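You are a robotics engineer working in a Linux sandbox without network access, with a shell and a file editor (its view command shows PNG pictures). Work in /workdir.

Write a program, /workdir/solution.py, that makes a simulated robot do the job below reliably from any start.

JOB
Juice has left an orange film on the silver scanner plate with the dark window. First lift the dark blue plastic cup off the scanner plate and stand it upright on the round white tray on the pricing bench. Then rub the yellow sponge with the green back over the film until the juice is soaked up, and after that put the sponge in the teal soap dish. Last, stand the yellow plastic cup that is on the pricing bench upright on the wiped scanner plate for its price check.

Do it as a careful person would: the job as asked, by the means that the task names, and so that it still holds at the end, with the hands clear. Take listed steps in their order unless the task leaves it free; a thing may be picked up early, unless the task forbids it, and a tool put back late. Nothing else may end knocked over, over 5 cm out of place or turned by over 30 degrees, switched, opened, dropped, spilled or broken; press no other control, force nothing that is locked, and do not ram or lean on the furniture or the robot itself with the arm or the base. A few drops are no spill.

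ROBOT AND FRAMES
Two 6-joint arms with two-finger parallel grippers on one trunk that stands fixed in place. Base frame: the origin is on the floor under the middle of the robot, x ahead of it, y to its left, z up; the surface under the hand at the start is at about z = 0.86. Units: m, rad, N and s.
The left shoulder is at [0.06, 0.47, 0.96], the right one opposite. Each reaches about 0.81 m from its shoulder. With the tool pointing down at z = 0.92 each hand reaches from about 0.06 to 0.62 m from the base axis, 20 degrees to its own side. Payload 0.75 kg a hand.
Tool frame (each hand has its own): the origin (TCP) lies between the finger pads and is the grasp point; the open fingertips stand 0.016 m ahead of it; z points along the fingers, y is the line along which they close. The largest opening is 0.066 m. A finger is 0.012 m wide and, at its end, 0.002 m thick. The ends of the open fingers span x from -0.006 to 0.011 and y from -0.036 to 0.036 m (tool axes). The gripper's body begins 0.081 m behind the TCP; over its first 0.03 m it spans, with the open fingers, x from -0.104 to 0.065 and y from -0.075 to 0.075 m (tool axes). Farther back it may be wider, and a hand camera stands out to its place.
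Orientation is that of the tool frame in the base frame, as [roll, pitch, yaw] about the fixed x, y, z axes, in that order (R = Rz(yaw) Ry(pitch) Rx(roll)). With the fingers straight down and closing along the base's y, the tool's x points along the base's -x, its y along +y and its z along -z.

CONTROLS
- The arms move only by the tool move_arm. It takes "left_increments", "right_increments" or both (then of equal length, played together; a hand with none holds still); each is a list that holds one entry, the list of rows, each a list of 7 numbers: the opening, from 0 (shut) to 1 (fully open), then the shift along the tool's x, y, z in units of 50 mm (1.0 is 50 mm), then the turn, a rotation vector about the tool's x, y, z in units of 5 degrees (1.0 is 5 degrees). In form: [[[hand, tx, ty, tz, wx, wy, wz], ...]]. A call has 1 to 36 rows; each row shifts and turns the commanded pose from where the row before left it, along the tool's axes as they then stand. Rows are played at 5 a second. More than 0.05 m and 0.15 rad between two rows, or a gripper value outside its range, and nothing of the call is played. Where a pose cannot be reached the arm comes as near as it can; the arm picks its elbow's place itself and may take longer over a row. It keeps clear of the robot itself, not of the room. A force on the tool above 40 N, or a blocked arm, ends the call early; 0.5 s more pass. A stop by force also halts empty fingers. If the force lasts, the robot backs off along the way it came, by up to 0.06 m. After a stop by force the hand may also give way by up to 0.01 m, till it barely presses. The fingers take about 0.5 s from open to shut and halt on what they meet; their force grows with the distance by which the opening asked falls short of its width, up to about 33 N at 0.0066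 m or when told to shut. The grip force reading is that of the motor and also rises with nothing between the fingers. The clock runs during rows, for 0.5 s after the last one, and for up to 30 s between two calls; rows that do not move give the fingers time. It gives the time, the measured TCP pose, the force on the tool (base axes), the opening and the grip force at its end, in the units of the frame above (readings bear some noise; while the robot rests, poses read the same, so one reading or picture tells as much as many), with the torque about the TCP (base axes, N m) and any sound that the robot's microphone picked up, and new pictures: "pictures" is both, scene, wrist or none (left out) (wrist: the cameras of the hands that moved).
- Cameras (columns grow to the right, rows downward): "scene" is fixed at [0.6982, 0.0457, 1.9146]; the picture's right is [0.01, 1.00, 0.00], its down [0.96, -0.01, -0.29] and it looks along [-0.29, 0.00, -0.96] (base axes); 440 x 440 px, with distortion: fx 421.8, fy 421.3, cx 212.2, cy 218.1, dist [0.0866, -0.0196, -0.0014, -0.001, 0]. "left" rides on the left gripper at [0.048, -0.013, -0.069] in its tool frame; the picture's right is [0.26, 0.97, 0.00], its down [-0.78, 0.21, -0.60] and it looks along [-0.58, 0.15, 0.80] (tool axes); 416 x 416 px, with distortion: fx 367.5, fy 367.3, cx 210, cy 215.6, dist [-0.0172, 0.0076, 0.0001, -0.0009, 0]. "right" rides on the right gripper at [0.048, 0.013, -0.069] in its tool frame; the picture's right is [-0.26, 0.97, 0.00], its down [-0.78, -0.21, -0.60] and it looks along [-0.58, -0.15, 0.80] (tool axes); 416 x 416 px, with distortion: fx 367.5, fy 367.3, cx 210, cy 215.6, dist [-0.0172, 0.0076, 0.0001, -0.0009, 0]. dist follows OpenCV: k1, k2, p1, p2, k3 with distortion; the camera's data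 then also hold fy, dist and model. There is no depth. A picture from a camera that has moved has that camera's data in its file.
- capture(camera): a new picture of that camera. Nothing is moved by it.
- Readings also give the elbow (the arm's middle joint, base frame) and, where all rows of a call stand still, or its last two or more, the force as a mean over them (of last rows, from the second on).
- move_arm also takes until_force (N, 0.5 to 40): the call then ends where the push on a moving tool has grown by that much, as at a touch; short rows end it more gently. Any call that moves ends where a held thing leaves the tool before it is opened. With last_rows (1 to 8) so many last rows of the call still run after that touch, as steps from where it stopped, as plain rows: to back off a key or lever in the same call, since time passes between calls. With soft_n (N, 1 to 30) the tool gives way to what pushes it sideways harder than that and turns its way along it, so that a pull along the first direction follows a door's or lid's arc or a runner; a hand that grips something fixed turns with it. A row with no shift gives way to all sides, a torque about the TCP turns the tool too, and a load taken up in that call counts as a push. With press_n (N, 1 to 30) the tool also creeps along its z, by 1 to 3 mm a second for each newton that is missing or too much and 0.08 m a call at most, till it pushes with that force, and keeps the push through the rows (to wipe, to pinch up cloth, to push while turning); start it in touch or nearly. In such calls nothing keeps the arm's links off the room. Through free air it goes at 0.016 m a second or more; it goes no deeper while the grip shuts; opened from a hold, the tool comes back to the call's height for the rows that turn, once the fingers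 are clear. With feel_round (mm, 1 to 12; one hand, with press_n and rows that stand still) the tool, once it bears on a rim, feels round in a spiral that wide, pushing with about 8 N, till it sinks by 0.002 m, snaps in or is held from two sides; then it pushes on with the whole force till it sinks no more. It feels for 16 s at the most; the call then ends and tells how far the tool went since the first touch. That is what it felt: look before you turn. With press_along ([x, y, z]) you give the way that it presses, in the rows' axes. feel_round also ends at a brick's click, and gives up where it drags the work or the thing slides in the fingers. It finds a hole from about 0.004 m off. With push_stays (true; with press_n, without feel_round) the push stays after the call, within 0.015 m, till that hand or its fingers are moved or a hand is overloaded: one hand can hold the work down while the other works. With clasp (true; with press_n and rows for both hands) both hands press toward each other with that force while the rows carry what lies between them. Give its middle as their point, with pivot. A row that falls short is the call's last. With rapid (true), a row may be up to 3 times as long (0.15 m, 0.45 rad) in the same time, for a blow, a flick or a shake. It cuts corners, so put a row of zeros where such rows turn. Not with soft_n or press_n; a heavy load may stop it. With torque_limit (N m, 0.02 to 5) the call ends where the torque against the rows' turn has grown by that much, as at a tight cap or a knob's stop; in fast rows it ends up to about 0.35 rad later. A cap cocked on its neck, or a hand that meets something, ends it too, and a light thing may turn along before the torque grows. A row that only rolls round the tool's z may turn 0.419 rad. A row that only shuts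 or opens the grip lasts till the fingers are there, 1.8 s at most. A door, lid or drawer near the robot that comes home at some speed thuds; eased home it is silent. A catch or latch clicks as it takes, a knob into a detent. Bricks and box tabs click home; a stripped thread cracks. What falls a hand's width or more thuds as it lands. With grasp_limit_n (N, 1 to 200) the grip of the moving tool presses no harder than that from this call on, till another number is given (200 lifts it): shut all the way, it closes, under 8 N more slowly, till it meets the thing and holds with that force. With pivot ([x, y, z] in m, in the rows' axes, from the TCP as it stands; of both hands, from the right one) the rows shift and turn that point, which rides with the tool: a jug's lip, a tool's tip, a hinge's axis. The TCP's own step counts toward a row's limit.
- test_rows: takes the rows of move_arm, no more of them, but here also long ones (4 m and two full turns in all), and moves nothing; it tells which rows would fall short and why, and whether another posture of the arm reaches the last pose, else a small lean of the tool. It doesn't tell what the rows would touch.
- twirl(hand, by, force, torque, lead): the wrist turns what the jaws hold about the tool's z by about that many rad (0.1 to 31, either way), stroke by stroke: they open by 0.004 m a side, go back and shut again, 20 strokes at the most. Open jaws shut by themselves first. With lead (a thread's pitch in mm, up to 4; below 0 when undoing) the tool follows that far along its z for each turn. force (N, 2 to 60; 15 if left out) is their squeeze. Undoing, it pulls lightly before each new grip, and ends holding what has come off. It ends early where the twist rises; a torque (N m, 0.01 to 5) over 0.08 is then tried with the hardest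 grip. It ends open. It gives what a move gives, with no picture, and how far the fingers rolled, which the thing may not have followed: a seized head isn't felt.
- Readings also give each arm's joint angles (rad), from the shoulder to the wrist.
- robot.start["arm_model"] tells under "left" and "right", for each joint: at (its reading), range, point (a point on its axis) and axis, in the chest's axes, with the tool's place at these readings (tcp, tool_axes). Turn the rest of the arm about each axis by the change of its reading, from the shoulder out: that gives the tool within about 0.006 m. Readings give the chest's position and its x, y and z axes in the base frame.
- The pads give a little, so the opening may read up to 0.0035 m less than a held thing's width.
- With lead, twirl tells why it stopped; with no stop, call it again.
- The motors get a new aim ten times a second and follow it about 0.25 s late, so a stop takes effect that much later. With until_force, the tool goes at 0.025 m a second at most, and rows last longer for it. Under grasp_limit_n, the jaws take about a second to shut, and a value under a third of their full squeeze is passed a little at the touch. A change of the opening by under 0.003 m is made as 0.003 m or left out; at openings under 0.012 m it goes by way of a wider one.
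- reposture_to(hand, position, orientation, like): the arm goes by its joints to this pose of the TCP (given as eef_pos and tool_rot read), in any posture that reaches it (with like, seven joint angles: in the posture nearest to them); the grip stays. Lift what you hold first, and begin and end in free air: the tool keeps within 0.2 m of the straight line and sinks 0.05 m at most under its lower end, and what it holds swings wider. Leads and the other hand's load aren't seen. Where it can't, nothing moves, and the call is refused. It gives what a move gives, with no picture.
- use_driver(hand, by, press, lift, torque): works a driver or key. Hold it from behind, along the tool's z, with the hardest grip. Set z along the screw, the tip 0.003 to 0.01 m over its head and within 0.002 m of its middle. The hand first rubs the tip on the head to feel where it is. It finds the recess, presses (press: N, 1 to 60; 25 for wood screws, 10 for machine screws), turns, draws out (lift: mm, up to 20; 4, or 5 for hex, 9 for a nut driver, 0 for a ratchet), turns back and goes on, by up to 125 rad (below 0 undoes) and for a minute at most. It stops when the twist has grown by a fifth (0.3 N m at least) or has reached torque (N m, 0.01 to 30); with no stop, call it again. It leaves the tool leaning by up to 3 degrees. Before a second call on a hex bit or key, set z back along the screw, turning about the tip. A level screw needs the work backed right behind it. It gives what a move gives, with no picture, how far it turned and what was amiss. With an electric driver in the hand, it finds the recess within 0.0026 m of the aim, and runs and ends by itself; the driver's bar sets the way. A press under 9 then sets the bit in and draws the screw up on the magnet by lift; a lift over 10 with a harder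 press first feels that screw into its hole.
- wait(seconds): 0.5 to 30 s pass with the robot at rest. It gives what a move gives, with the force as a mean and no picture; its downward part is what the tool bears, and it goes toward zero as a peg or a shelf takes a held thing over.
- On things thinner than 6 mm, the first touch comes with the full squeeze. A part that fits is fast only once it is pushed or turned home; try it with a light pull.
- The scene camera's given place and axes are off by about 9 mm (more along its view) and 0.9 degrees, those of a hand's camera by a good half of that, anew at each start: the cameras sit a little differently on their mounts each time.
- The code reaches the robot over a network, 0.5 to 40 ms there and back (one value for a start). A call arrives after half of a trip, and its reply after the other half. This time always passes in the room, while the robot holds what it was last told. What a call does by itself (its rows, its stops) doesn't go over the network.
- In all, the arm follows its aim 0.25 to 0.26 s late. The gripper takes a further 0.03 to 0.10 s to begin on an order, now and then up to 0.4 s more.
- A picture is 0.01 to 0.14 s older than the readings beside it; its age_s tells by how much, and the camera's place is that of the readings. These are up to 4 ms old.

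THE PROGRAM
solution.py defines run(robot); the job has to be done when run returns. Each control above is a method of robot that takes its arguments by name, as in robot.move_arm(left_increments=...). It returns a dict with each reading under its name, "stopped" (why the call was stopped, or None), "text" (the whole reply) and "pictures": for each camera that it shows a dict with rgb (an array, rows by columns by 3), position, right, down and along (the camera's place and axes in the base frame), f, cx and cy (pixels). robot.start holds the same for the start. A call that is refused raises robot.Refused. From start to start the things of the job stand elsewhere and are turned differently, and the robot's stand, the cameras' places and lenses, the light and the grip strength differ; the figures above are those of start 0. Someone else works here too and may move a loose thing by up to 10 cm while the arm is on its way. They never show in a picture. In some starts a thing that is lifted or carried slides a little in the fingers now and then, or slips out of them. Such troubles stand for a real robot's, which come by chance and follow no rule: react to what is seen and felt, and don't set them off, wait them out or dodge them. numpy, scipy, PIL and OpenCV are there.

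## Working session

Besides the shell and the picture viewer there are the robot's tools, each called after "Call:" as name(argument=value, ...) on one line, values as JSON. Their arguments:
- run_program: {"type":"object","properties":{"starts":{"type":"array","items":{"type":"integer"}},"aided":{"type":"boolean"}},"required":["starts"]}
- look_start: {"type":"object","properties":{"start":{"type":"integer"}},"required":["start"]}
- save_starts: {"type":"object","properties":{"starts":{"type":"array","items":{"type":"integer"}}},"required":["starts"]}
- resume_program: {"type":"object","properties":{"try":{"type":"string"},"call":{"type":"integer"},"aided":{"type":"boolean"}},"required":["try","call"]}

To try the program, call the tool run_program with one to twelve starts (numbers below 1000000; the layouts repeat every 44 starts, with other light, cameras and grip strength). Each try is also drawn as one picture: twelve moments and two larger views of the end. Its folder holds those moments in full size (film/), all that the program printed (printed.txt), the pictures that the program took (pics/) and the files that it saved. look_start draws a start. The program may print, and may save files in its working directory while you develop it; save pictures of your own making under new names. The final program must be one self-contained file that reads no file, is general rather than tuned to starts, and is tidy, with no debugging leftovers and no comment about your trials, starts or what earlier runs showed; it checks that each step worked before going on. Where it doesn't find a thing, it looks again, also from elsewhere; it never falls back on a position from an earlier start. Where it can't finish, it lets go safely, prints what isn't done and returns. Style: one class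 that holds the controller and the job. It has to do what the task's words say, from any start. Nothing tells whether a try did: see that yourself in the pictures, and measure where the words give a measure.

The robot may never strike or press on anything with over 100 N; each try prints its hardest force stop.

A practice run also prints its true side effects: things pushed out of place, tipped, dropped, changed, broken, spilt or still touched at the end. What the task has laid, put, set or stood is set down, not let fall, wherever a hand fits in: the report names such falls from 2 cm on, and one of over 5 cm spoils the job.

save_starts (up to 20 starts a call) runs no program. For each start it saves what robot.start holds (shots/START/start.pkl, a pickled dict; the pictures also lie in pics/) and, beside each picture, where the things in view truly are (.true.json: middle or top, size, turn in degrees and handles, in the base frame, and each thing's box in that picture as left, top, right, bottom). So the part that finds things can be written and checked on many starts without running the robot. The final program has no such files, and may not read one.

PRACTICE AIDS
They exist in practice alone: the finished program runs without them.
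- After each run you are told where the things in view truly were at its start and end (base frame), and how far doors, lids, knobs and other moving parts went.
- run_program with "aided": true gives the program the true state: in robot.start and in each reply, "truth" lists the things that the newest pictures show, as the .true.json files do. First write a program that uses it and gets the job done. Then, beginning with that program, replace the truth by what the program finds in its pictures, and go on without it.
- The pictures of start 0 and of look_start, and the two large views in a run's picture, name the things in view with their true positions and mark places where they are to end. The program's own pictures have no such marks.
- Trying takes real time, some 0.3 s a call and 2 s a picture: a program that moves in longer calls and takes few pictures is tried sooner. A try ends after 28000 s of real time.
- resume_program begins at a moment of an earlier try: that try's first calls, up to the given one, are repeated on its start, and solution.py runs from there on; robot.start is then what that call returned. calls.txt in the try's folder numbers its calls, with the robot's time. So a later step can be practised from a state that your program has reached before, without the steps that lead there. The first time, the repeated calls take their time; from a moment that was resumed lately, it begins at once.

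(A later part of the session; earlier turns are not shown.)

```bash
cd /workdir; cat dev/build.sh; wc -l dev/p*.py; cat dev/p1_geometry.py dev/p2_vision.py
```

```text
#!/bin/bash
cd /workdir
if [ "$1" = final ]; then cat dev/p1_geometry.py dev/p2_vision.py dev/p3_arm.py dev/p4_job.py | grep -v '^ *dbg(' > solution.py
else cat dev/p1_geometry.py dev/p2_vision.py dev/p3_arm.py dev/p4_job.py dev/p5_debug.py $1 > solution.py; fi
python3 -c "import runpy; runpy.run_path('solution.py')"
  158 dev/p1_geometry.py
  274 dev/p2_vision.py
  224 dev/p3_arm.py
  659 dev/p4_job.py
  543 dev/p4_old.py
   55 dev/p5_debug.py
   16 dev/plans.py
 1929 total
"""Clear the scanner plate, sponge the juice off it and set the yellow cup on it.

The cameras and both wrists are first calibrated on the fingers and on the plate.
Things are found by fitting their shapes to the pictures, and every grasp is chosen
so that one hold reaches all the places where the thing has to go.
Poses are 4 x 4 matrices in the base frame; a thing's origin is the middle of its foot.
"""
from contextlib import suppress
from functools import partial
from itertools import chain, product
from types import SimpleNamespace

import cv2
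import numpy as np
from scipy.ndimage import gaussian_filter1d, map_coordinates
from scipy.optimize import least_squares
from scipy.spatial.transform import Rotation


# ---------------------------------------------------------------- geometry

def frame(position=(0, 0, 0), turn=(0, 0, 0)):
    """Pose from a position and a rotation vector."""
    pose = np.eye(4)
    pose[:3, :3] = cv2.Rodrigues(np.array(turn, float))[0]
    pose[:3, 3] = position
    return pose


def about_y(angle):
    return frame(turn=(0, angle, 0))


def about_z(angle):
    return frame(turn=(0, 0, angle))


def level(x, y, z, yaw=0.0):
    return frame((x, y, z), (0, 0, yaw))


def raised(pose, height):
    return frame((0, 0, height)) @ pose


def at_height(pose, z):
    return raised(pose, z - pose[2, 3])


def nudged(pose, change):
    """The pose shifted and turned in its own axes by a 6-vector."""
    return pose @ frame(change[:3], change[3:])


def leaning(position, heading, tilt):
    """Tool pose whose fingers lean from straight down by `tilt` toward `heading`."""
    return level(*position, heading) @ about_y(np.pi - tilt)


def apply(pose, points):
    return np.asarray(points) @ pose[:3, :3].T + pose[:3, 3]


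def turn_of(pose):
    return Rotation.from_matrix(pose[:3, :3]).as_rotvec()


def yaw_of(pose):
    """Heading of a level thing or of a leaning tool."""
    return np.arctan2(-pose[0, 1], pose[1, 1])


def gap(a, b):
    """Horizontal distance between two poses."""
    return np.linalg.norm(a[:2, 3] - b[:2, 3])


def wrap(angle):
    return (angle + np.pi) % (2 * np.pi) - np.pi


def ring(radius, z, count=32):
    angle = np.arange(count) * 2 * np.pi / count
    return np.c_[radius * np.cos(angle), radius * np.sin(angle), np.full(count, z)]


def rounded(length, width, radius, z):
    """Outline of a rectangle with round corners."""
    angle = np.linspace(0, np.pi / 2, 6)
    corner = np.c_[length / 2 - radius * (1 - np.cos(angle)),
                   width / 2 - radius * (1 - np.sin(angle)), np.full(6, z)]
    return np.vstack([corner * (sx, sy, 1) for sx, sy in product((1, -1), repeat=2)])


def edge_marks(corners, count):
    """Rows of (point, direction) along a chain of edges; the bright side is on the left."""
    share = np.linspace(0.1, 0.9, count)[:, None]
    corners = np.asarray(corners, float)
    return np.vstack([np.c_[a + share * (b - a), np.tile(b - a, (count, 1))]
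                      for a, b in zip(corners, corners[1:])])


def rectangle(length, width):
    signs = np.array([(1, 1, 0), (-1, 1, 0), (-1, -1, 0), (1, -1, 0), (1, 1, 0)])
    return signs * (length / 2, width / 2, 0)


# ---------------------------------------------------------------- the things and the hand

BENCH_Z = 0.86
PLATE_Z = BENCH_Z + 0.002
WORK_AREA = ((0.17, -0.75), (0.86, 0.75))
PLATE_SIZE, WINDOW_SIZE = (0.28, 0.20), (0.15, 0.11)
TRAY_RADIUS, TRAY_HEIGHT, TRAY_FLOOR = 0.127, 0.03, 0.006
CUP_RADIUS, CUP_FOOT, CUP_HEIGHT = 0.036, 0.028, 0.10
SPONGE_LENGTH, SPONGE_WIDTH, SPONGE_HEIGHT = 0.095, 0.065, 0.032
DISH_LENGTH, DISH_WIDTH, DISH_HEIGHT, DISH_FLOOR = 0.125, 0.09, 0.024, 0.015

NAMES = ("tray", "soap dish", "blue cup", "yellow cup", "sponge")
TRAY, DISH, BLUE_CUP, YELLOW_CUP, SPONGE = NAMES

# Range of hue (degrees), pale and strong saturation and least chroma, once the bench is grey.
COLOURS = {BLUE_CUP: (205, 245, 0.24, 0.42, 0.08), YELLOW_CUP: (40, 68, 0.24, 0.45, 0.09),
           SPONGE: (95, 160, 0.16, 0.25, 0.045), DISH: (168, 198, 0.28, 0.5, 0.09)}

# Corner points of the coloured part of each thing.
CUP_SHAPE = np.vstack([ring(CUP_FOOT, 0), ring(CUP_RADIUS, CUP_HEIGHT)])
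SHAPES = {BLUE_CUP: CUP_SHAPE, YELLOW_CUP: CUP_SHAPE,
          SPONGE: np.vstack([rounded(SPONGE_LENGTH, SPONGE_WIDTH, 0.008, z)
                             for z in (0.026, SPONGE_HEIGHT - 0.002)]),
          DISH: np.vstack([rounded(DISH_LENGTH - 0.014, DISH_WIDTH - 0.014, 0.018, 0),
                           rounded(DISH_LENGTH, DISH_WIDTH, 0.025, DISH_HEIGHT)])}

PLATE_MARKS = np.vstack([edge_marks(rectangle(*PLATE_SIZE), 16),
                         edge_marks(rectangle(*WINDOW_SIZE)[::-1], 20)])
TRAY_MARKS = np.c_[ring(TRAY_RADIUS, TRAY_HEIGHT, 48), np.roll(ring(0.1, 0, 48), -12, axis=0)]

# Outline of one open fingertip as the hand's camera sees it, in tool axes.
FINGERTIP = np.array([(0.0118, 0.0405, 0.0028), (0.0096, 0.0331, 0.0164),
                      (-0.0006, 0.0330, 0.0158), (-0.0132, 0.0365, -0.0185)])
FINGER_MARKS = np.vstack([edge_marks(FINGERTIP[::-1], 9), edge_marks(FINGERTIP * (1, -1, 1), 9)])
MOUNT_SPREAD = np.array([0.005] * 3 + [0.007] * 3)  # how far a hand camera sits off its told pose
FULL_OPENING = 0.066
TIP_LEAD = 0.016

# Convex parts of the gripper in tool axes: its rail, its spine and one open finger.
RAIL = np.array(list(product((-0.04, 0.04), (-0.078, 0, 0.078), (-0.081, -0.14))))
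SPINE = np.array(list(product((-0.106, 0.067), (-0.032, 0.032), (-0.081, -0.14))))
FINGER = np.vstack([FINGERTIP, list(product((-0.03, 0.02), (0.033, 0.07), (-0.081,)))])
HAND_POINTS = np.vstack([RAIL, SPINE, list(product((0.035, 0.06), (-0.025, 0.025), (-0.06,))),
                         list(product((0.015,), (-0.06, 0.06), (-0.04,)))])
TIP_POINTS = np.array(list(product((0.01,), (-0.036, 0.036), (TIP_LEAD,))))

# What has to be kept clear of: half length and half width of a core, its rim, its height.
BULK = {BLUE_CUP: (0, 0, CUP_RADIUS, CUP_HEIGHT), YELLOW_CUP: (0, 0, CUP_RADIUS, CUP_HEIGHT),
        SPONGE: (SPONGE_LENGTH / 2, SPONGE_WIDTH / 2, 0, SPONGE_HEIGHT),
        DISH: (DISH_LENGTH / 2 - 0.02, DISH_WIDTH / 2 - 0.02, 0.02, DISH_HEIGHT),
        TRAY: (0, 0, TRAY_RADIUS, TRAY_HEIGHT)}


# ---------------------------------------------------------------- pictures

def camera_pose(picture):
    """The camera's pose as the robot tells it."""
    axes = np.column_stack([picture["right"], picture["down"], picture["along"]])
    return frame(picture["position"], Rotation.from_matrix(axes).as_rotvec())


def make_view(picture, pose, bench_colour):
    """A picture with its camera, scaled so that the bench is grey of brightness 1."""
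    rgb = cv2.GaussianBlur((picture["rgb"] / bench_colour).astype(np.float32), (0, 0), 0.7)
    hue, saturation, value = cv2.split(cv2.cvtColor(rgb, cv2.COLOR_RGB2HSV))
    masks = {}
    for name, (low, high, pale, strong, chroma) in COLOURS.items():
        tinted = (hue > low) & (hue < high) & (saturation > pale) & (saturation * value > chroma)
        count, labels = cv2.connectedComponents(tinted.astype(np.uint8))
        seeds = np.bincount(labels[tinted & (saturation > strong)], minlength=count)
        masks[name] = (seeds > 10 + 0.2 * np.bincount(labels.ravel()))[labels]
    lens = np.array([[picture["f"], 0, picture["cx"]],
                     [0, picture.get("fy", picture["f"]), picture["cy"]], [0, 0, 1]])
    return SimpleNamespace(rgb=rgb, hue=hue, saturation=saturation, value=value, masks=masks,
                           coloured=np.any(list(masks.values()), axis=0), pose=pose, lens=lens,
                           dist=np.array(picture.get("dist", np.zeros(5)), float),
                           robot=np.zeros(value.shape, bool))


def to_pixels(view, local):
    """Pixels of points that are given in the camera's axes."""
    x, y = np.moveaxis(local[..., :2] / np.maximum(local[..., 2:], 0.005), -1, 0)
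    k1, k2, p1, p2, k3 = view.dist
    r2 = np.minimum(x * x + y * y, 1.2)
    gain = 1 + r2 * (k1 + r2 * (k2 + r2 * k3)) + 2 * (p1 * y + p2 * x)
    bent = np.stack([x * gain + p2 * r2, y * gain + p1 * r2], -1)
    return bent * view.lens.diagonal()[:2] + view.lens[:2, 2]


def project(view, points):
    return to_pixels(view, apply(np.linalg.inv(view.pose), points))


def ground(view, pixels, z):
    """Where the rays through the pixels meet the height z."""
    flat = cv2.undistortPoints(np.array(pixels, float).reshape(-1, 1, 2), view.lens, view.dist)
    rays = np.c_[flat[:, 0], np.ones(len(flat))] @ view.pose[:3, :3].T
    return view.pose[:3, 3] + rays * (z - view.pose[2, 3]) / np.minimum(rays[:, 2:], -0.01)


def softened(errors, scale):
    """Errors whose squares grow only slowly beyond `scale`, so that outliers count little."""
    return np.sign(errors) * scale * np.sqrt(np.log1p(np.square(errors / scale)))


def sample(image, pixels, outside=np.nan):
    return map_coordinates(np.asarray(image, np.float32), [pixels[..., 1], pixels[..., 0]],
                           order=1, cval=outside)


def grown(mask, pixels):
    return cv2.dilate(mask.astype(np.uint8), np.ones((2 * pixels + 1,) * 2, np.uint8)) > 0


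def hull_of(pixels):
    return pixels[cv2.convexHull(pixels.astype(np.float32), returnPoints=False)[:, 0]]


def silhouette(view, points):
    """Mask of what a convex body covers in the picture."""
    mask = np.zeros(view.value.shape, np.uint8)
    cv2.fillConvexPoly(mask, np.round(hull_of(project(view, points))).astype(np.int32), 1)
    return mask > 0


def bench_grid(step, z):
    (x0, y0), (x1, y1) = WORK_AREA
    x, y = np.mgrid[x0:x1:step, y0:y1:step]
    return np.stack([x, y, np.full(x.shape, z)], -1)


def on_bench(point):
    return bool(np.all(point[:2] > WORK_AREA[0]) and np.all(point[:2] < WORK_AREA[1]))


def measure_bench_colour(picture):
    view = make_view(picture, camera_pose(picture), 1.0)
    rows, columns = np.mgrid[0:view.value.shape[0]:4, 0:view.value.shape[1]:4].reshape(2, -1)
    places = ground(view, np.c_[columns, rows], BENCH_Z)[:, :2]
    plain = np.all((places > WORK_AREA[0]) & (places < WORK_AREA[1]), axis=1)
    plain &= view.saturation[rows, columns] < 0.4
    plain &= view.value[rows, columns] > 0.6 * np.percentile(view.value[rows, columns][plain], 70)
    return np.median(view.rgb[rows[plain], columns[plain]], axis=0)


def mark_pixels(view, marks, poses):
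    """Pixels of edge marks at poses in the camera's axes, and the way to their bright side."""
    axes = np.swapaxes(poses[..., :3, :3], -1, -2)
    local = marks[:, :3] @ axes + poses[..., None, :3, 3]
    pixels = to_pixels(view, local)
    along = to_pixels(view, local + 0.01 * marks[:, 3:] @ axes) - pixels
    across = along[..., ::-1] * (1, -1)
    return pixels, across / (np.linalg.norm(across, axis=-1, keepdims=True) + 1e-9)


def edge_errors(match, pose):
    """Pixels by which matched edges miss their marks at a pose in the camera's axes."""
    offsets = to_pixels(match.view, apply(pose, match.points)) - match.pixels
    return np.sum(offsets * match.across, axis=1)


def match_edges(view, grey, marks, pose_of, spread, search):
    """Lay edge marks on a picture; `grey` is NaN where they are hidden.

    pose_of(change) gives their pose in the camera's axes, `spread` is the likely size of
    each change and `search` the first search width in pixels. Random changes are narrowed
    down to the best ones, and then the marks are drawn onto the nearest edges.
    """
    grey = np.log(np.maximum(grey, 0) + 0.1)
    random = np.random.default_rng(0)
    change, covariance = np.zeros(len(spread)), np.diag(np.square(spread))
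    for width in np.geomspace(search, 2.5, 7):
        changes = random.multivariate_normal(change, 1.5 * covariance, 200 * len(spread))
        pixels, across = mark_pixels(view, marks, np.array([pose_of(c) for c in changes]))
        contrast = sample(grey, pixels + width * across) - sample(grey, pixels - width * across)
        score = np.clip(np.nan_to_num(contrast, nan=0.08), -0.1, 0.6).sum(axis=1)
        best = changes[np.argsort(score)[-len(changes) // 20:]]
        change, covariance = best.mean(axis=0), np.cov(best.T)
    for width in (6, 4, 3):
        pixels, across = mark_pixels(view, marks, pose_of(change))
        steps = np.arange(-width, width + 0.01, 0.125)
        lines = pixels[:, None] + across[:, None] * steps[:, None]
        slope = gaussian_filter1d(sample(np.exp(grey), lines), 4, order=1) / 0.125
        peak = np.nan_to_num(slope).argmax(axis=1)
        found = (slope.max(axis=1) > 0.03) & (np.abs(steps[peak]) < width - 1)
        match = SimpleNamespace(view=view, points=marks[found, :3], across=across[found],
                                pixels=lines[found, peak[found]])
        change = least_squares(
            lambda c: np.r_[softened(edge_errors(match, pose_of(c)), width / 5), 0.3 * c / spread],
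            change, x_scale=spread).x
    good = np.abs(edge_errors(match, pose_of(change))) < 1.0
    return SimpleNamespace(view=view, points=match.points[good], across=match.across[good],
                           pixels=match.pixels[good], share=good.sum() / len(marks), change=change)


def bare_grey(view):
    """Brightness of the picture, NaN on the robot and on coloured things."""
    things = cv2.morphologyEx(view.coloured.astype(np.uint8), cv2.MORPH_OPEN, np.ones((3, 3)))
    return np.where(view.robot | grown(things, 1), np.nan, view.rgb.min(axis=2))


def scan_bench(view, marks, z, yaws):
    """The level pose anywhere on the bench at which edge marks show the most contrast."""
    step, border = 0.005, 40
    grid = bench_grid(step, z + marks[0, 2])
    grey = np.log(bare_grey(view) + 0.1)
    flat = np.pad(sample(grey, project(view, grid)), border, constant_values=np.nan)
    windows = np.lib.stride_tricks.sliding_window_view(flat, grid.shape[:2])
    side = np.cross((0, 0, 1), marks[:, 3:])
    side *= 0.008 / np.linalg.norm(side, axis=1, keepdims=True)
    best_score, best = -np.inf, None
    for yaw in yaws:
        bright, dark = (np.rint(apply(about_z(yaw), marks[:, :3] + s)[:, :2] / step).astype(int)
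                        + border for s in (side, -side))
        score = sum(np.clip(np.nan_to_num(windows[i, j] - windows[k, m]), -0.3, 0.3)
                    for (i, j), (k, m) in zip(bright, dark))
        if score.max() > best_score:
            x, y, _ = grid[np.unravel_index(score.argmax(), score.shape)]
            best_score, best = score.max(), level(x, y, z, yaw)
    return best


def match_plate(view, plate, doubt=1.0):
    """The plate's edges in a view, or None; `doubt` is 1 for a camera that is not calibrated."""
    to_camera = np.linalg.inv(view.pose) @ plate
    match = match_edges(view, bare_grey(view), PLATE_MARKS,
                        lambda c: frame(turn=c[3:]) @ to_camera @ frame(c[:3]),
                        doubt * np.array([0.015, 0.015, 0.006, 0.03, 0.03, 0.03]),
                        doubt * 0.02 * view.lens[0, 0] / to_camera[2, 3])
    return match if match.share > 0.4 else None


def match_fingers(view, mount):
    match = match_edges(view, np.minimum(view.value, 0.8), FINGER_MARKS,
                        lambda c: np.linalg.inv(nudged(mount, c)), MOUNT_SPREAD, 25)
    return match if match.share > 0.6 else None


def find_tray(view):
    rough = scan_bench(view, TRAY_MARKS, BENCH_Z, [0.0])
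    to_camera = np.linalg.inv(view.pose) @ rough
    match = match_edges(view, bare_grey(view), TRAY_MARKS, lambda c: to_camera @ frame(c),
                        np.array([0.006, 0.006, 0.002]), 0.012 * view.lens[0, 0] / to_camera[2, 3])
    return rough @ frame(match.change) if match.share > 0.4 else None


def outline_errors(view, points, pixels):
    """How far pixels lie outside (+) or inside (-) the outline of a convex body."""
    hull = hull_of(project(view, points))
    normals = (np.roll(hull, -1, axis=0) - hull)[:, ::-1] * (1, -1)
    normals /= np.linalg.norm(normals, axis=1, keepdims=True) + 1e-9
    return np.max(pixels @ normals.T - np.sum(hull * normals, axis=1), axis=1)


def blobs(view, name):
    """Patches of a thing's colour, each with the part of its outline that nothing hides."""
    mask = cv2.medianBlur(view.masks[name].astype(np.uint8), 3)
    if name == SPONGE:
        mask = cv2.morphologyEx(mask, cv2.MORPH_OPEN, np.ones((5, 5)))
        hidden = view.robot | view.masks[BLUE_CUP]
    else:
        hidden = view.robot | (view.value < 0.3) | (view.coloured & ~grown(mask, 1))
    hidden = np.pad(hidden[1:-1, 1:-1] & (mask[1:-1, 1:-1] == 0), 1, constant_values=True)
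    unclear = grown(hidden, 2)
    glare = grown(view.value > 1.2, 1) & ~hidden
    joined = grown(mask, 2) | (hidden & grown(mask, 15) & (name == DISH))
    count, labels = cv2.connectedComponents(joined.astype(np.uint8))
    for label in np.unique(labels[mask > 0]):
        patch = mask * (labels == label)
        span = cv2.fillConvexPoly(patch.copy(), cv2.convexHull(cv2.findNonZero(patch)), 1)
        patch |= span & (glare | unclear)
        contours = cv2.findContours(patch, cv2.RETR_EXTERNAL, cv2.CHAIN_APPROX_NONE)[0]
        cv2.drawContours(patch, contours, -1, 1, cv2.FILLED)
        outline = np.vstack(contours)[:, 0]
        outline = outline[(grown(span == 0, 2) & ~unclear)[outline[:, 1], outline[:, 0]]]
        middle = ground(view, np.argwhere(patch).mean(axis=0)[::-1],
                        BENCH_Z + SHAPES[name][:, 2].mean())[0]
        scale = np.linalg.norm(middle - view.pose[:3, 3]) / view.lens[0, 0]
        if len(outline) > 20 and patch.sum() * scale ** 2 > 0.0008 and on_bench(middle):
            yield SimpleNamespace(mask=patch > 0, hidden=hidden, middle=middle,
                                  outline=outline[::1 + len(outline) // 200])


def fit_shape(view, blob, shape, guess, lean):
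    """Move a shape from a guessed pose onto a blob, tipping it by about `lean` at most.

    Gives (quality, pose).
    """
    spread = np.array([0.04, 0.04, 0.002, lean, lean, 1.0, 0.6])  # shift, turn, blur of the edge
    middle = apply(guess, shape.mean(axis=0))
    size = np.sqrt(blob.mask.sum())
    weight = 4 / np.sqrt(len(blob.outline))

    def pose_of(change):
        tipped = frame(middle + change[:3], (*change[3:5], 0))
        return tipped @ about_z(change[5]) @ frame(-middle) @ guess

    def misses(change):
        return outline_errors(view, apply(pose_of(change), shape), blob.outline) + change[6]

    change = np.zeros(len(spread))
    for scale in (size / 8, 0.6 + size / 200):
        change = least_squares(lambda c: np.r_[weight * softened(misses(c), scale), c / spread],
                               change, x_scale=spread, max_nfev=20).x
    body = silhouette(view, apply(pose_of(change), shape))
    overlap = np.sum(body & blob.mask) / np.sum((body & ~blob.hidden) | blob.mask)
    on_outline = np.mean(np.abs(misses(change)) < 1 + size / 100)
    return overlap * (0.5 + 0.5 * on_outline), pose_of(change)


def find_thing(view, name, last=None):
    """Pose of a thing that stands on the bench in the usual way, or None."""
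    if name == TRAY:
        return find_tray(view)
    yaws = (0.0, 1.05, 2.1) if name in (SPONGE, DISH) else (0.0,)
    fits, z = [], BENCH_Z if last is None else last[2, 3]
    for blob in blobs(view, name):
        guesses = [level(*blob.middle[:2], z, yaw) for yaw in yaws]
        for guess in ([] if last is None else [last]) + guesses:
            fits.append(fit_shape(view, blob, SHAPES[name], guess, 0.08 if name == SPONGE else 0.001))
            if fits[-1][0] > 0.88:
                break
    quality, pose = max(fits, key=lambda fit: fit[0], default=(0, None))
    dbg('find', name, [round(f[0], 2) for f in fits], pose)
    return pose if quality > (0.55 if name == SPONGE else 0.72) and on_bench(pose[:3, 3]) else None
```

```bash
cd /workdir; cat dev/p3_arm.py dev/p5_debug.py
```

```text
def find_film(view, plate):
    """Points of the plate, in its axes, that lie in orange patches."""
    x, y = np.mgrid[-0.135:0.135:FILM_CELL, -0.095:0.095:FILM_CELL]
    cells = np.stack([x, y, np.zeros(x.shape)], -1)
    pixels = project(view, apply(plate, cells))
    red, green, blue = np.moveaxis(view.rgb, -1, 0)
    orange = (red > 0.56) & (red - blue > 0.14) & (green - blue > 0.05) & (red - green > 0.04)
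    seen = sample(view.robot | grown(view.coloured, 3), pixels, outside=1) < 0.1
    film = seen & (sample(orange, pixels, outside=0) > 0.5)
    film = cv2.morphologyEx(film.astype(np.uint8), cv2.MORPH_OPEN, np.ones((2, 2)))
    labels = cv2.connectedComponents(film)[1]
    return cells[(film > 0) & (np.bincount(labels.ravel()) > 6)[labels]]


# ---------------------------------------------------------------- the arms

FILM_CELL = 0.002
MOVING_JOINTS = [0, 1, 3, 4, 5, 6]
STRAIGHT_MARGIN = 0.015  # nearer to straight, the joints' friction reads as an overload
TRAVEL_Z = 1.05
HOVER = 0.036
EMPTY_WIDTH = 0.001
SPONGE_TIPS = 0.009  # height of the fingertips over the foot of a held sponge
SPONGE_BITE = 0.026  # how far in from its corner the sponge is pinched
RUB_DEPTH = 0.005  # the soft arm presses with a few newtons when aimed this far below the plate
ATTEMPTS = 20
REPEATS = 4  # how often the same trouble is worth another attempt
DETOUR = 12.0  # what it costs a plan to set a thing down and grasp it anew

# The opening before a grasp, the squeeze, the widths that a good grasp gives, how far the thing
# may hang down in it, and the heights over its place by which it is lowered until it bears.
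CUP_GRIP = SimpleNamespace(opening=0.5, force=18, widths=(EMPTY_WIDTH, 0.02), droop=0.012, run_in=0.0,
                           descent=np.arange(0.03, -0.025, -0.006))
SPONGE_GRIP = SimpleNamespace(opening=1.0, force=8, widths=(0.01, 0.05), droop=0.03, run_in=0.012,
                              descent=(0.005,))
GRIPS = {BLUE_CUP: CUP_GRIP, YELLOW_CUP: CUP_GRIP, SPONGE: SPONGE_GRIP}
HOSTS = {BLUE_CUP: TRAY, SPONGE: DISH}


def make_arm(side, start):
    """Sizes, limits and state of one arm: waist, shoulder, elbow and a three-joint wrist."""
    model = start["arm_model"][side]
    mirror = np.sign(model["axis"][0][2])
    signs = np.array([mirror, 1, 1, mirror, 1, mirror])
    joints = np.array(model["at"])[MOVING_JOINTS] * signs
    shoulder, elbow, wrist = np.array(model["point"])[[1, 3, 5]]
    upper = apply(about_z(-joints[0]), elbow - shoulder)
    arm = SimpleNamespace(
        side=side, signs=signs, shoulder=shoulder + start["chest position"],
        lengths=np.linalg.norm([upper, wrist - elbow, model["tcp"] - wrist], axis=1),
        crook=np.arctan2(upper[0], upper[2]) - joints[1],
        limits=np.array(model["range"])[MOVING_JOINTS],
        offsets=np.zeros(6),  # true joint angles less their readings
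        mount=None,  # the hand camera's pose in tool axes
        opening=1.0, load=None)
    rest_at(arm, joints)
    return arm


def rest_at(arm, joints):
    """Make these joint angles the arm's aim, with the command that just holds them."""
    arm.aim, arm.sense, arm.trim = joints, np.zeros(6), np.zeros(6)
    arm.command = joints - joint_lag(arm, joints, arm.sense)


def links(arm, joints):
    """Poses of the waist, the elbow, the wrist and the tool."""
    upper, fore, hand = arm.lengths
    waist = level(*arm.shoulder, joints[0])
    elbow = waist @ about_y(joints[1] + arm.crook) @ frame((0, 0, upper), (0, joints[2] - arm.crook, 0))
    wrist = elbow @ level(0, 0, fore, joints[3])
    return waist, elbow, wrist, wrist @ about_y(joints[4]) @ level(0, 0, hand, joints[5])


def forward(arm, joints):
    return links(arm, joints)[-1]


def inverse(arm, pose):
    """Joint angles for a pose, drawn in level if it is too far, and the reach left to spare."""
    upper, fore, hand = arm.lengths
    x, y, z = pose[:3, 3] - hand * pose[:3, 2] - arm.shoulder
    longest = upper + fore - STRAIGHT_MARGIN
    out = min(np.hypot(x, y), np.sqrt(longest ** 2 - z ** 2))
    bend = np.arccos((out ** 2 + z ** 2 - upper ** 2 - fore ** 2) / (2 * upper * fore))
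    lean = np.arctan2(out, z) - np.arctan2(fore * np.sin(bend), upper + fore * np.cos(bend))
    waist = np.arctan2(y, x)
    wrist = (about_z(waist) @ about_y(lean + bend)).T @ pose
    joints = np.array([waist, lean - arm.crook, bend + arm.crook,
                       np.arctan2(wrist[1, 2], wrist[0, 2]), np.arccos(np.clip(wrist[2, 2], -1, 1)),
                       np.arctan2(wrist[2, 1], -wrist[2, 0])])
    return joints, longest - np.linalg.norm((x, y, z))


def arm_mask(view, arm, joints, width, whole):
    """What the fingers, or the whole arm, cover in a picture."""
    *hinges, tool = links(arm, joints)
    finger = FINGER - (0, (FULL_OPENING - width) / 2, 0)
    parts = [apply(tool, finger), apply(tool, finger * (1, -1, 1))]
    if whole:
        girth = np.vstack([ring(0.04, -0.02, 8), ring(0.04, 0.02, 8)])
        ends = [hinge[:3, 3] for hinge in hinges] + [apply(tool, (0, 0, -0.11))]
        parts += [apply(tool, RAIL), apply(tool, SPINE)]
        parts += [np.vstack([girth + a, girth + b]) for a, b in zip(ends, ends[1:])]
    return np.any([silhouette(view, part) for part in parts], axis=0)


def bearing(arm, pose):
    """Direction from the shoulder to a pose."""
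    return np.arctan2(pose[1, 3] - arm.shoulder[1], pose[0, 3] - arm.shoulder[0])


def strain(arm, pose):
    """How awkward a pose is for the arm; infinite if it cannot be taken."""
    joints, spare = inverse(arm, pose)
    room = np.minimum(joints - arm.limits[:, 0], arm.limits[:, 1] - joints).min()
    if spare < 0 or room < 0.06 or joints[4] < 0.17 or abs(joints[3]) > 2.0:
        return np.inf
    return (8 * max(0, 1 - spare / 0.025) ** 4 + 3 * max(0, 1 - joints[4] / 0.45) ** 2
            + 0.1 * joints[5] ** 2 + 0.2 * joints[3] ** 2)


def drawn_in(arm, pose):
    """The pose, moved toward the shoulder if the arm would be nearly straight."""
    joints, spare = inverse(arm, pose)
    return frame(1.1 * min(0, spare - 0.015) * about_z(joints[0])[:3, 0]) @ pose


def joint_lag(arm, joints, sense):
    """How far weight and friction keep the joints off their command after a move in this sense."""
    waist, elbow, wrist, tool = links(arm, joints)
    hand = apply(tool, (0.01, 0, -0.12))
    lever = (hand + wrist[:3, 3] / 2 + elbow[:3, 3] - 2.5 * arm.shoulder) @ waist[:3, 0]
    _, pitch, roll = np.cross(hand - wrist[:3, 3], (0, 0, -1)) @ wrist[:3, :3]
    sag = np.array([0, 3.5 + 25 * lever, 7.9, 140 * roll, 140 * pitch - 1.5, 0])
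    friction = np.array([2.6, 5 + 17 * lever, 7.5, 2.7, 3.3, 2.7])
    return (sag - friction * sense) / 1000


def line(start, end, step):
    """Poses along a straight line."""
    change = np.linalg.inv(start) @ end
    shift, turn = change[:3, 3], turn_of(change)
    count = int(max(np.linalg.norm(shift), 0.25 * np.linalg.norm(turn)) / step) + 1
    return [start @ frame(shift * k / count, turn * k / count) for k in range(1, count + 1)]


def swing(arm, start, end, step):
    """Poses on a way on which the wrist swings round the shoulder, easing in and out."""
    def polar(pose):
        wrist = pose @ frame((0, 0, -arm.lengths[2]))
        waist = bearing(arm, wrist)
        lean = about_z(-yaw_of(pose)) @ pose @ about_y(np.pi)
        return np.r_[waist, gap(wrist, frame(arm.shoulder)), pose[2, 3],
                     wrap(yaw_of(pose) - waist), turn_of(lean)]

    a, b = polar(start), polar(end)
    length = np.linalg.norm((b - a) * (max(a[1], b[1]) + 0.1, 1, 1, 0.25, 0.25, 0.25, 0.25))
    share = np.linspace(0, 1, int(1.3 * length / step) + 2)
    poses = []
    for s in share - 0.1 * np.sin(2 * np.pi * share):
        waist, out, z, heading, *lean = a + s * (b - a)
        wrist = level(*arm.shoulder, waist) @ level(out, 0, 0, heading) @ frame(turn=lean)
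        poses.append(at_height(wrist @ about_y(np.pi) @ frame((0, 0, arm.lengths[2])), z))
    return poses


def clearance(points, things):
    """Least distance from points to the given things."""
    least = np.inf
    for name, pose in things.items():
        half_x, half_y, rim, height = BULK[name]
        local = (points - pose[:3, 3]) @ pose[:3, :3]
        beside = np.hypot(*np.maximum(np.abs(local[:, :2]) - (half_x, half_y), 0).T) - rim
        least = min(least, np.maximum(beside, np.abs(local[:, 2] - height / 2) - height / 2).min())
    return least


def cup_hold(tilt, side):
    """The tool's pose in a cup's axes when it pinches the wall below the rim.

    The leaning inner finger spans a chord of the wall, which is centred on the cup.
    """
    taper = (CUP_RADIUS - CUP_FOOT) / CUP_HEIGHT
    sin, cos, slope = np.sin(tilt), np.cos(tilt), np.tan(tilt + 0.1)
    dip = min(0.036, (0.042 - 0.014 * cos) / slope)
    chord = dip * slope + 0.014 * cos
    depth = dip - 0.011 * sin - TIP_LEAD * cos
    radius = CUP_RADIUS - taper * depth - 0.001 - chord ** 2 / (16 * CUP_RADIUS)
    place = (chord / 2 - 0.003 * cos - TIP_LEAD * sin, side * radius, CUP_HEIGHT - depth)
    return frame(place, (-side * taper, 0, 0)) @ about_y(np.pi - tilt)


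def sponge_hold(tilt, side):
    """The tool's pose in the sponge's axes when it pinches a corner; it is too wide elsewhere."""
    corner = level(-SPONGE_LENGTH / 2, -side * SPONGE_WIDTH / 2, SPONGE_TIPS, side * np.pi / 4)
    sin, cos = np.sin(tilt), np.cos(tilt)
    return corner @ leaning((SPONGE_BITE - 0.008 * sin, 0, TIP_LEAD * cos + 0.01 * sin), 0, tilt)


def backed(tool, distance):
    """A tool pose drawn back level, against the way that its fingers lean."""
    return frame(-distance * about_z(yaw_of(tool))[:3, 0]) @ tool


def headroom(name, hold):
    """How far the tool has to rise from a hold to have its fingertips well over the thing."""
    return BULK[name][3] - apply(hold, TIP_POINTS)[:, 2].min() + 0.008


def holds_for(name):
    """(tilt, hold) for each way to hold a thing."""
    if name == SPONGE:
        return [(tilt, sponge_hold(tilt, side)) for tilt in np.radians(np.arange(0, 46, 5)) for side in (1, -1)]
    return [(tilt, cup_hold(tilt, side)) for tilt in np.radians(np.arange(15, 66, 5)) for side in (1, -1)]


def turns(arm, name, pose):
    """The poses of a thing that look like the given one and that an arm may come at."""
    if name == SPONGE:
        return [pose, pose @ about_z(np.pi)]
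    return [level(*pose[:3, 3], bearing(arm, pose) + slant) for slant in np.radians(np.arange(-80, 81, 20))]


import pickle as _pk, traceback as _tb
_L=[]; _V=[]; _S={'n':0,'t':0,'truth':[],'cand':[]}
def _f(a):
    if isinstance(a,np.ndarray) and a.shape==(4,4): return '(%.0f %.0f %.0f y%.0f)'%(*(a[:3,3]*1e3),np.degrees(yaw_of(a)))
    if isinstance(a,np.ndarray): return str(np.round(a,3).tolist())
    if isinstance(a,dict): return ' '.join(k[:2]+_f(v) for k,v in a.items())
    if isinstance(a,(list,tuple)): return '['+' '.join(_f(x) for x in a)+']'
    if isinstance(a,(float,np.floating)): return '%.3g'%a
    return str(a)
def _syaw(t):
    c=np.array(t['corners'])[:,:2]; a=c[0]-c[1]+c[3]-c[2]; b=c[0]-c[3]+c[1]-c[2]; d=a if a@a>b@b else b
    return np.degrees(wrap(2*np.arctan2(d[1],d[0]))/2)
def _truth():
    o=[]
    for t in _S['truth']:
        if t['name'] in('plastic cup','round tray','soap dish','sponge'):
            o.append('%s(%.0f %.0f %.0f %s)'%(t['name'][:2],*(np.array(t['centre'])*1e3),'top%.0f y%.0f'%(t['top_z']*1e3,_syaw(t)) if 'top_z' in t else 't%s'%t.get('tilt')))
    old=_S.get('old',[]); _S['old']=o
    return ' '.join(x for x in o if x not in old)
def dbg(tag,*a):
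    if tag=='cand': _S['cand'].append(a); return
    if _S['cand']: _L.append('      plan '+_f(min(_S['cand'],key=lambda c:c[0]))); _S['cand']=[]
    if tag in('follow','settle','open'):
        j,arm,n=a; T=j.tool(arm); A=j.aimed(arm); e=apply(about_z(-yaw_of(A)),T[:3,3]-A[:3,3])*1e3
        s='%s %s %s e[%.1f %.1f %.1f] r%.1f F%s w%.1f/%.0f'%(arm.side[0],n,_f(T),*e,np.degrees(np.linalg.norm(turn_of(np.linalg.inv(A)@T))),_f([round(x) for x in j.reading[arm.side+'_ft_force']]),j.width(arm)*1e3,j.reading[arm.side+'_finger_force'])
    elif tag=='view':
        _V.append(dict(cam=a[0],pose=a[1].pose,robot=np.packbits(a[1].robot),pic=a[2],truth=_S['truth'],call=_S['n'],bench=_S['job'].bench_colours[a[0]],plate=_S['job'].plate,tools={m.side:_S['job'].tool(m) for m in _S['job'].arms},things=dict(_S['job'].things)))
        s='#%d %s %s'%(len(_V)-1,a[0],_truth())
    else: s=' '.join(_f(x) for x in a)
    _L.append('%d %.0fs %s %s'%(_S['n'],_S['t'],tag,s))
class _R:
    def __init__(s,r): s.r=r; s.start=r.start; s.Refused=r.Refused; _S['truth']=r.start.get('truth',[])
    def __getattr__(s,n):
        def f(**k):
            _S['n']+=1; o=getattr(s.r,n)(**k); _S['t']=o.get('clock',_S['t']); _S['truth']=o.get('truth') or _S['truth']
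            x=[l for l in o['text'].split('\n') if not l.startswith(('left_','right_','chest','clock')) and 'joints allow' not in l]
            if n!='capture' and (x or o['stopped']): dbg('TEXT',(o['stopped'] or str(x))[:110])
            if n=='capture' and 'cap' not in _S: _S['cap']=1; dbg('keys',list(o)[:6])
            return o
        return f
_P=[]; _play=ScannerJob.play
def _logplay(s,arm,commands,**k):
    q=s.read_joints(arm); ok=False
    try: _play(s,arm,commands,**k); ok=True
    finally: _P.append((_S['n'],arm.side,np.array(commands),q,s.read_joints(arm),ok,arm.load and arm.load.name))
ScannerJob.play=_logplay
def run(robot):
    try:
        _S['job']=ScannerJob(_R(robot)); _S['job'].run()
    except Exception as e:
        _L.append(_tb.format_exc()[-700:]); print('CRASH',repr(e))
    finally:
        open('log.txt','w').write('\n'.join(_L)+'\n'); _pk.dump(_V,open('views.pkl','wb')); _pk.dump(_P,open('moves.pkl','wb'))
```

```bash
cd /workdir; sed -n 1,340p dev/p4_job.py
```

```text
# ---------------------------------------------------------------- controller and job

class ScannerJob:
    """Moves the arms, keeps track of the things and does the four steps in order.

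    A RuntimeError means that an attempt has gone wrong; the step then looks anew and retries.
    """

    def __init__(self, robot):
        self.robot = robot
        self.troubles = (RuntimeError, robot.Refused)
        self.reading = robot.start
        self.arms = [make_arm(side, robot.start) for side in ("left", "right")]
        for arm in self.arms:
            camera = camera_pose(robot.start["pictures"][arm.side])
            arm.mount = arm.told_mount = np.linalg.inv(self.tool(arm)) @ camera
        self.scene_camera = camera_pose(robot.start["pictures"]["scene"])
        self.bench_colours = {}
        self.things = {}
        self.plate = None
        self.calibrated = False
        self.overview = None
        self.film = None
        self.placed = set()

    # ------------------------------------------------------------ moving

    def read_joints(self, arm):
        return np.array(self.reading[f"{arm.side}_joint angles"])[MOVING_JOINTS] * arm.signs

    def tool(self, arm):
        """Where the tool truly is."""
        return forward(arm, self.read_joints(arm) + arm.offsets)

    def aimed(self, arm):
        """Where the tool was last meant to be."""
        return forward(arm, arm.aim + arm.offsets)

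    def width(self, arm):
        return self.reading[f"{arm.side}_gripper_width"]

    def play(self, arm, commands, **options):
        """Send joint commands as rows; raises if the robot ends them early."""
        rows, pose = [], forward(arm, arm.command)
        for command in commands:
            for following in line(pose, forward(arm, command), 0.036):
                change = np.linalg.inv(pose) @ following
                rows.append(np.r_[arm.opening, change[:3, 3] / 0.05,
                                  np.degrees(turn_of(change)) / 5].tolist())
                pose = following
        arm.command = commands[-1]
        for first in range(0, len(rows), 36):
            options[f"{arm.side}_increments"] = [rows[first:first + 36]]
            self.reading = self.robot.move_arm(**options)
            if self.reading["stopped"] or "out of reach" in self.reading["text"]:
                rest_at(arm, self.read_joints(arm))
                raise RuntimeError(f"{arm.side} arm: {self.reading['stopped'] or 'out of reach'}")

    def follow(self, arm, poses):
        """Move through poses, leading each joint by what its friction holds back."""
        commands, turned_at = [], self.read_joints(arm)
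        for pose in poses:
            aim = inverse(arm, pose)[0] - arm.offsets
            moving = np.abs(aim - turned_at) > 0.003
            arm.sense = np.where(moving, np.sign(aim - turned_at), arm.sense)
            turned_at = np.where(moving, aim, turned_at)
            arm.trim = arm.trim * np.exp(-2 * np.abs(aim - arm.aim).max())
            arm.aim = aim
            commands.append(aim + arm.trim - joint_lag(arm, aim, arm.sense))
        self.play(arm, commands + commands[-1:])
        dbg('follow', self, arm, len(poses))

    def settle(self, arm, sideways, otherwise):
        """Trim the command until the tool is this near its aim, along its y and otherwise."""
        for _ in range(4):
            miss = (np.linalg.inv(self.aimed(arm)) @ self.tool(arm))[:3, 3]
            if np.all(np.abs(miss) < (otherwise, sideways, otherwise)):
                return
            error = arm.aim - self.read_joints(arm)
            error[np.abs(error) < 0.0015] = 0
            short = error * arm.sense > 0
            arm.sense = np.where(short | (error == 0), arm.sense, 0.9 * np.sign(error))
            arm.trim = np.clip(arm.trim + error * short, -0.03, 0.03)
            self.play(arm, [arm.aim + arm.trim - joint_lag(arm, arm.aim, arm.sense)] * 2)
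            dbg('settle', self, arm, 0)

    def slide(self, arm, *goals, step=0.012):
        """Move in straight lines through the goals."""
        ends = [self.aimed(arm), *goals]
        self.follow(arm, [pose for a, b in zip(ends, goals) for pose in line(a, b, step)])

    def relax(self, arm):
        """Stop pushing: aim at the place where the tool has come to rest."""
        arm.aim, arm.sense, arm.trim = self.read_joints(arm), np.zeros(6), np.zeros(6)
        self.play(arm, [arm.aim - joint_lag(arm, arm.aim, arm.sense)])

    def set_opening(self, arm, opening, **options):
        arm.opening = opening
        self.play(arm, [arm.command] * 2, **options)
        dbg('open', self, arm, opening)

    def others(self, *names):
        return {name: pose for name, pose in self.things.items() if name not in names}

    def lift_needed(self, arm, pose):
        """How far above a pose the hand has to pass; a load is carried low, but clear of things."""
        if not arm.load:
            return max(0, TRAVEL_Z - pose[2, 3])
        sole = SHAPES[arm.load.name] * (1, 1, 0) - (0, 0, GRIPS[arm.load.name].droop)
        points = apply(pose, np.vstack([HAND_POINTS, apply(np.linalg.inv(arm.load.hold), sole)]))
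        lift = 0.0
        while clearance(points + (0, 0, lift), self.others(arm.load.name)) < 0.02:
            lift += 0.005
        return lift

    def travel(self, arm, goal):
        """Rise, swing over and come down to the goal, clear of the things on the way."""
        start = self.aimed(arm)
        way = swing(arm, start, goal, 0.016 if arm.load else 0.026)
        lifts, index = np.array([self.lift_needed(arm, pose) for pose in way]), np.arange(len(way))
        way = [drawn_in(arm, raised(pose, np.max(lifts - 0.008 * np.abs(index - k))))
               for k, pose in enumerate(way)]
        self.follow(arm, line(start, way[0], 0.02) + way[1:] + line(way[-1], goal, 0.016))

    def park(self, arm):
        """Take the hand out to its side, where it hides nothing."""
        heading = np.sign(arm.shoulder[1]) * 0.9
        spot = apply(level(*arm.shoulder[:2], TRAVEL_Z + 0.02, heading), (0.26, 0, 0))
        if gap(self.aimed(arm), frame(spot)) > 0.03:
            self.travel(arm, leaning(spot, heading, 0.1))

    def make_way(self, working=None):
        """Park the empty hands, except a working one."""
        for arm in self.arms:
            if arm is not working and not arm.load:
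                self.park(arm)

    # ------------------------------------------------------------ seeing

    def look(self, arm=None):
        """A new view from an arm's hand camera, or from the scene camera."""
        camera = arm.side if arm else "scene"
        picture = self.robot.capture(camera=camera)["pictures"][camera]
        if camera not in self.bench_colours:
            self.bench_colours[camera] = measure_bench_colour(picture)
        pose = self.tool(arm) @ arm.mount if arm else self.scene_camera
        view = make_view(picture, pose, self.bench_colours[camera])
        for shown in [arm] if arm else self.arms:
            view.robot |= arm_mask(view, shown, self.read_joints(shown) + shown.offsets,
                                   self.width(shown), whole=arm is None)
        view.robot = grown(view.robot, 4 if arm else 2)
        dbg('view', camera, view, picture)
        return view

    def viewpoint(self, arm, target, slant):
        """A pose from which the hand camera sees a target, `slant` off the arm's own direction."""
        for heading in bearing(arm, target) + slant * np.array([1, 0.6, 0.3, 0]):
            for tilt in np.arange(-0.1, 0.8, 0.05):
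                camera = leaning((0, 0, TRAVEL_Z), heading, tilt) @ arm.mount
                ray = camera[:3, 2] * (target[2, 3] - camera[2, 3]) / camera[2, 2]
                x, y, _ = target[:3, 3] - camera[:3, 3] - ray
                pose = leaning((x, y, TRAVEL_Z), heading, tilt)
                if strain(arm, pose) < 1 and gap(pose, frame(arm.shoulder)) > 0.2:
                    return pose
        return None

    def views_of(self, arm, target, slants):
        """Views of a target from a hand camera, each from another side."""
        self.make_way(arm)
        for slant in slants:
            pose = self.viewpoint(arm, target, slant)
            if pose is not None:
                self.travel(arm, pose)
                self.reading = self.robot.wait(seconds=0.5)
                yield self.look(arm)

    def nearest_arm(self, pose):
        return min(self.arms, key=lambda arm: gap(pose, frame(arm.shoulder)))

    def lookouts(self, likely=()):
        """Views from the hand cameras: of the likely places first, then of all of the bench."""
        spots = [level(x, y, BENCH_Z) for y, x in product((0.1, 0.35, -0.15, -0.4), (0.65, 0.38))]
        for spot in [*likely, *spots]:
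            yield from self.views_of(self.nearest_arm(spot), spot, (0,))

    def find_plate(self):
        self.make_way()
        for view in chain([self.look()], self.lookouts()):
            plate = scan_bench(view, PLATE_MARKS[::3], PLATE_Z, np.radians(np.arange(-90, 90, 5)))
            if match_plate(view, plate):
                return plate
        raise RuntimeError("the scanner plate was not found")

    def calibrate(self):
        """Find the plate, and from it and the fingers the errors of cameras and wrists."""
        self.plate = self.find_plate()
        self.make_way()
        overhead = match_plate(self.look(), self.plate)
        shots = [shot for arm in self.arms for shot in self.shoot_plate(arm)]
        for doubt in (1.0, 0.3):
            for shot in shots:
                shot.view.pose = forward(shot.arm, shot.joints + shot.arm.offsets) @ shot.arm.mount
                shot.plate = match_plate(shot.view, self.plate, doubt)
            dbg('cal', [(shot.fingers and shot.fingers.share, shot.plate and shot.plate.share) for shot in shots])
            self.adjust(overhead, shots)
        self.calibrated = True

    def shoot_plate(self, arm):
        """Views of the plate from a hand, each with the joint angles and the fingers' edges."""
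        for view in self.views_of(arm, self.plate, (0.8, 0.4, 0, -0.7)):
            fingers = match_fingers(view, arm.told_mount)
            if fingers and arm.mount is arm.told_mount:
                arm.mount = nudged(arm.told_mount, fingers.change)
                view = self.look(arm)
            yield SimpleNamespace(arm=arm, joints=self.read_joints(arm), view=view, fingers=fingers)

    def adjust(self, overhead, shots):
        """Fit the plate's pose, the cameras' mounts and the joints' offsets to all matched edges."""
        per_arm = [0.02, 0.004, 0.004, 0.04, 0.04, 0.04, *MOUNT_SPREAD]
        spread = np.array([0.03, 0.03, 0.1] + [0.006, 0.006, 0.01] + [0.01] * 3 + per_arm * 2)
        rough, told_camera = self.plate, camera_pose(self.robot.start["pictures"]["scene"])

        def errors(change):
            self.plate = rough @ level(*change[:2], 0, change[2])
            self.scene_camera = nudged(told_camera, change[3:9])
            misses = [np.zeros(1)]
            if overhead:
                misses.append(2 * edge_errors(overhead, np.linalg.inv(self.scene_camera) @ self.plate))
            for arm, part in zip(self.arms, change[9:].reshape(2, -1)):
                arm.offsets, arm.mount = part[:6], nudged(arm.told_mount, part[6:])
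            for shot in shots:
                mount, tool = shot.arm.mount, forward(shot.arm, shot.joints + shot.arm.offsets)
                if shot.fingers:
                    misses.append(edge_errors(shot.fingers, np.linalg.inv(mount)))
                if shot.plate:
                    misses.append(edge_errors(shot.plate, np.linalg.inv(tool @ mount) @ self.plate))
            return np.concatenate(misses)

        change = np.zeros(len(spread))
        for scale in (20, 1.5):
            change = least_squares(lambda c: np.r_[softened(errors(c), scale) / 3, c / spread],
                                   change, x_scale=spread, max_nfev=25).x
        miss = np.median(np.abs(errors(change)))
        dbg('adjust', miss, np.percentile(np.abs(errors(change)), 90), self.plate, np.round(change[3:] * 1e3).astype(int).tolist())
        if miss > 1.5 or len({shot.arm.side for shot in shots if shot.plate}) < 2:
            errors(np.zeros(len(spread)))
            raise RuntimeError("the views of the scanner plate do not agree")

    def survey(self):
        """Find all the things anew: from above, and those missed there with the hand cameras."""
        self.make_way()
        self.overview = self.look()
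        last, self.things = self.things, {}
        missing = self.note_missing(self.overview, last)
        if missing:
            for view in self.lookouts(last[name] for name in missing if name in last):
                if not self.note_missing(view, last):
                    break
            self.make_way()
        dbg('survey', self.things)

    def note_missing(self, view, last):
        """Seek the things that are still missing in a view; gives those that it does not show."""
        for name in NAMES:
            if name not in self.things:
                self.note(name, view)
        if (DISH in last and DISH not in self.things and SPONGE in self.things
                and gap(self.things[SPONGE], last[DISH]) < DISH_LENGTH / 2):
            self.things[DISH] = last[DISH]  # the sponge covers it
            self.note(SPONGE, view)
        return [name for name in NAMES if name not in self.things]

    def note(self, name, view):
        """Record where a view shows a thing, if it does."""
        pose = find_thing(view, name)
        if pose is not None:
            rise = (BENCH_Z if name in (TRAY, DISH) else self.floor_under(pose)) - pose[2, 3]
            ray = view.pose[:3, 3] - pose[:3, 3]
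            self.things[name] = level(*(pose[:3, 3] + ray * rise / ray[2]), yaw_of(pose))

    def need(self, *names):
        for name in names:
            if name not in self.things:
                raise RuntimeError(f"the {name} was not found")

    def gauge_dish(self):
        """See the dish from close by, and make the scene camera agree with that."""
        rough = self.things[DISH]
        for view in self.views_of(self.nearest_arm(rough), rough, (0,)):
            pose = find_thing(view, DISH, rough)
            dbg('gauge', rough, pose)
            if pose is not None and gap(pose, rough) < 0.012:
                self.things[DISH] = at_height(pose, BENCH_Z)
                self.scene_camera = frame((self.things[DISH] - rough)[:3, 3]) @ self.scene_camera

    def on_plate(self, pose, margin):
        local = np.linalg.inv(self.plate) @ pose
        return bool(np.all(np.abs(local[:2, 3]) < np.array(PLATE_SIZE) / 2 - margin))

    def floor_under(self, pose):
        if TRAY in self.things and gap(pose, self.things[TRAY]) < TRAY_RADIUS:
            return BENCH_Z + TRAY_FLOOR
        if DISH in self.things and gap(pose, self.things[DISH]) < DISH_WIDTH / 2:
            return BENCH_Z + DISH_FLOOR
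        return PLATE_Z if self.on_plate(pose, 0) else BENCH_Z

    def sight(self, arm, name, expected):
        """The thing's pose as the hand camera sees it; raises if it is not where expected."""
        pose = find_thing(self.look(arm), name, expected)
        if pose is not None and gap(pose, expected) < 0.02:
            if name != SPONGE:
                return level(*pose[:3, 3], yaw_of(expected))
            for turned in turns(arm, name, pose):
                if abs(wrap(yaw_of(turned) - yaw_of(expected))) < 0.4:
                    return turned
        raise RuntimeError(f"the {name} is no longer where it was")

    def inspect_plate(self, arm, slants):
        """What there is of the film, as seen from above and with a hand camera."""
        views = [self.look(), *self.views_of(arm, self.plate @ frame((-0.04, 0, 0)), slants)]
        dbg('film', [len(find_film(view, self.plate)) for view in views])
        return np.vstack([find_film(view, self.plate) for view in views])

    def find_juice(self):
        for slant in (0, 0.7, -0.7):
            film = self.inspect_plate(self.nearest_arm(self.plate), (slant,))
            if len(film):
                return film
        raise RuntimeError("the juice film was not found")

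    # ------------------------------------------------------------ planning

    def cost(self, arm, poses, name):
        """How hard it is to take the given poses with, or at, the named thing."""
        worst = 0
        for pose in poses:
            worst = max(worst, strain(arm, pose))
            if worst == np.inf:
```

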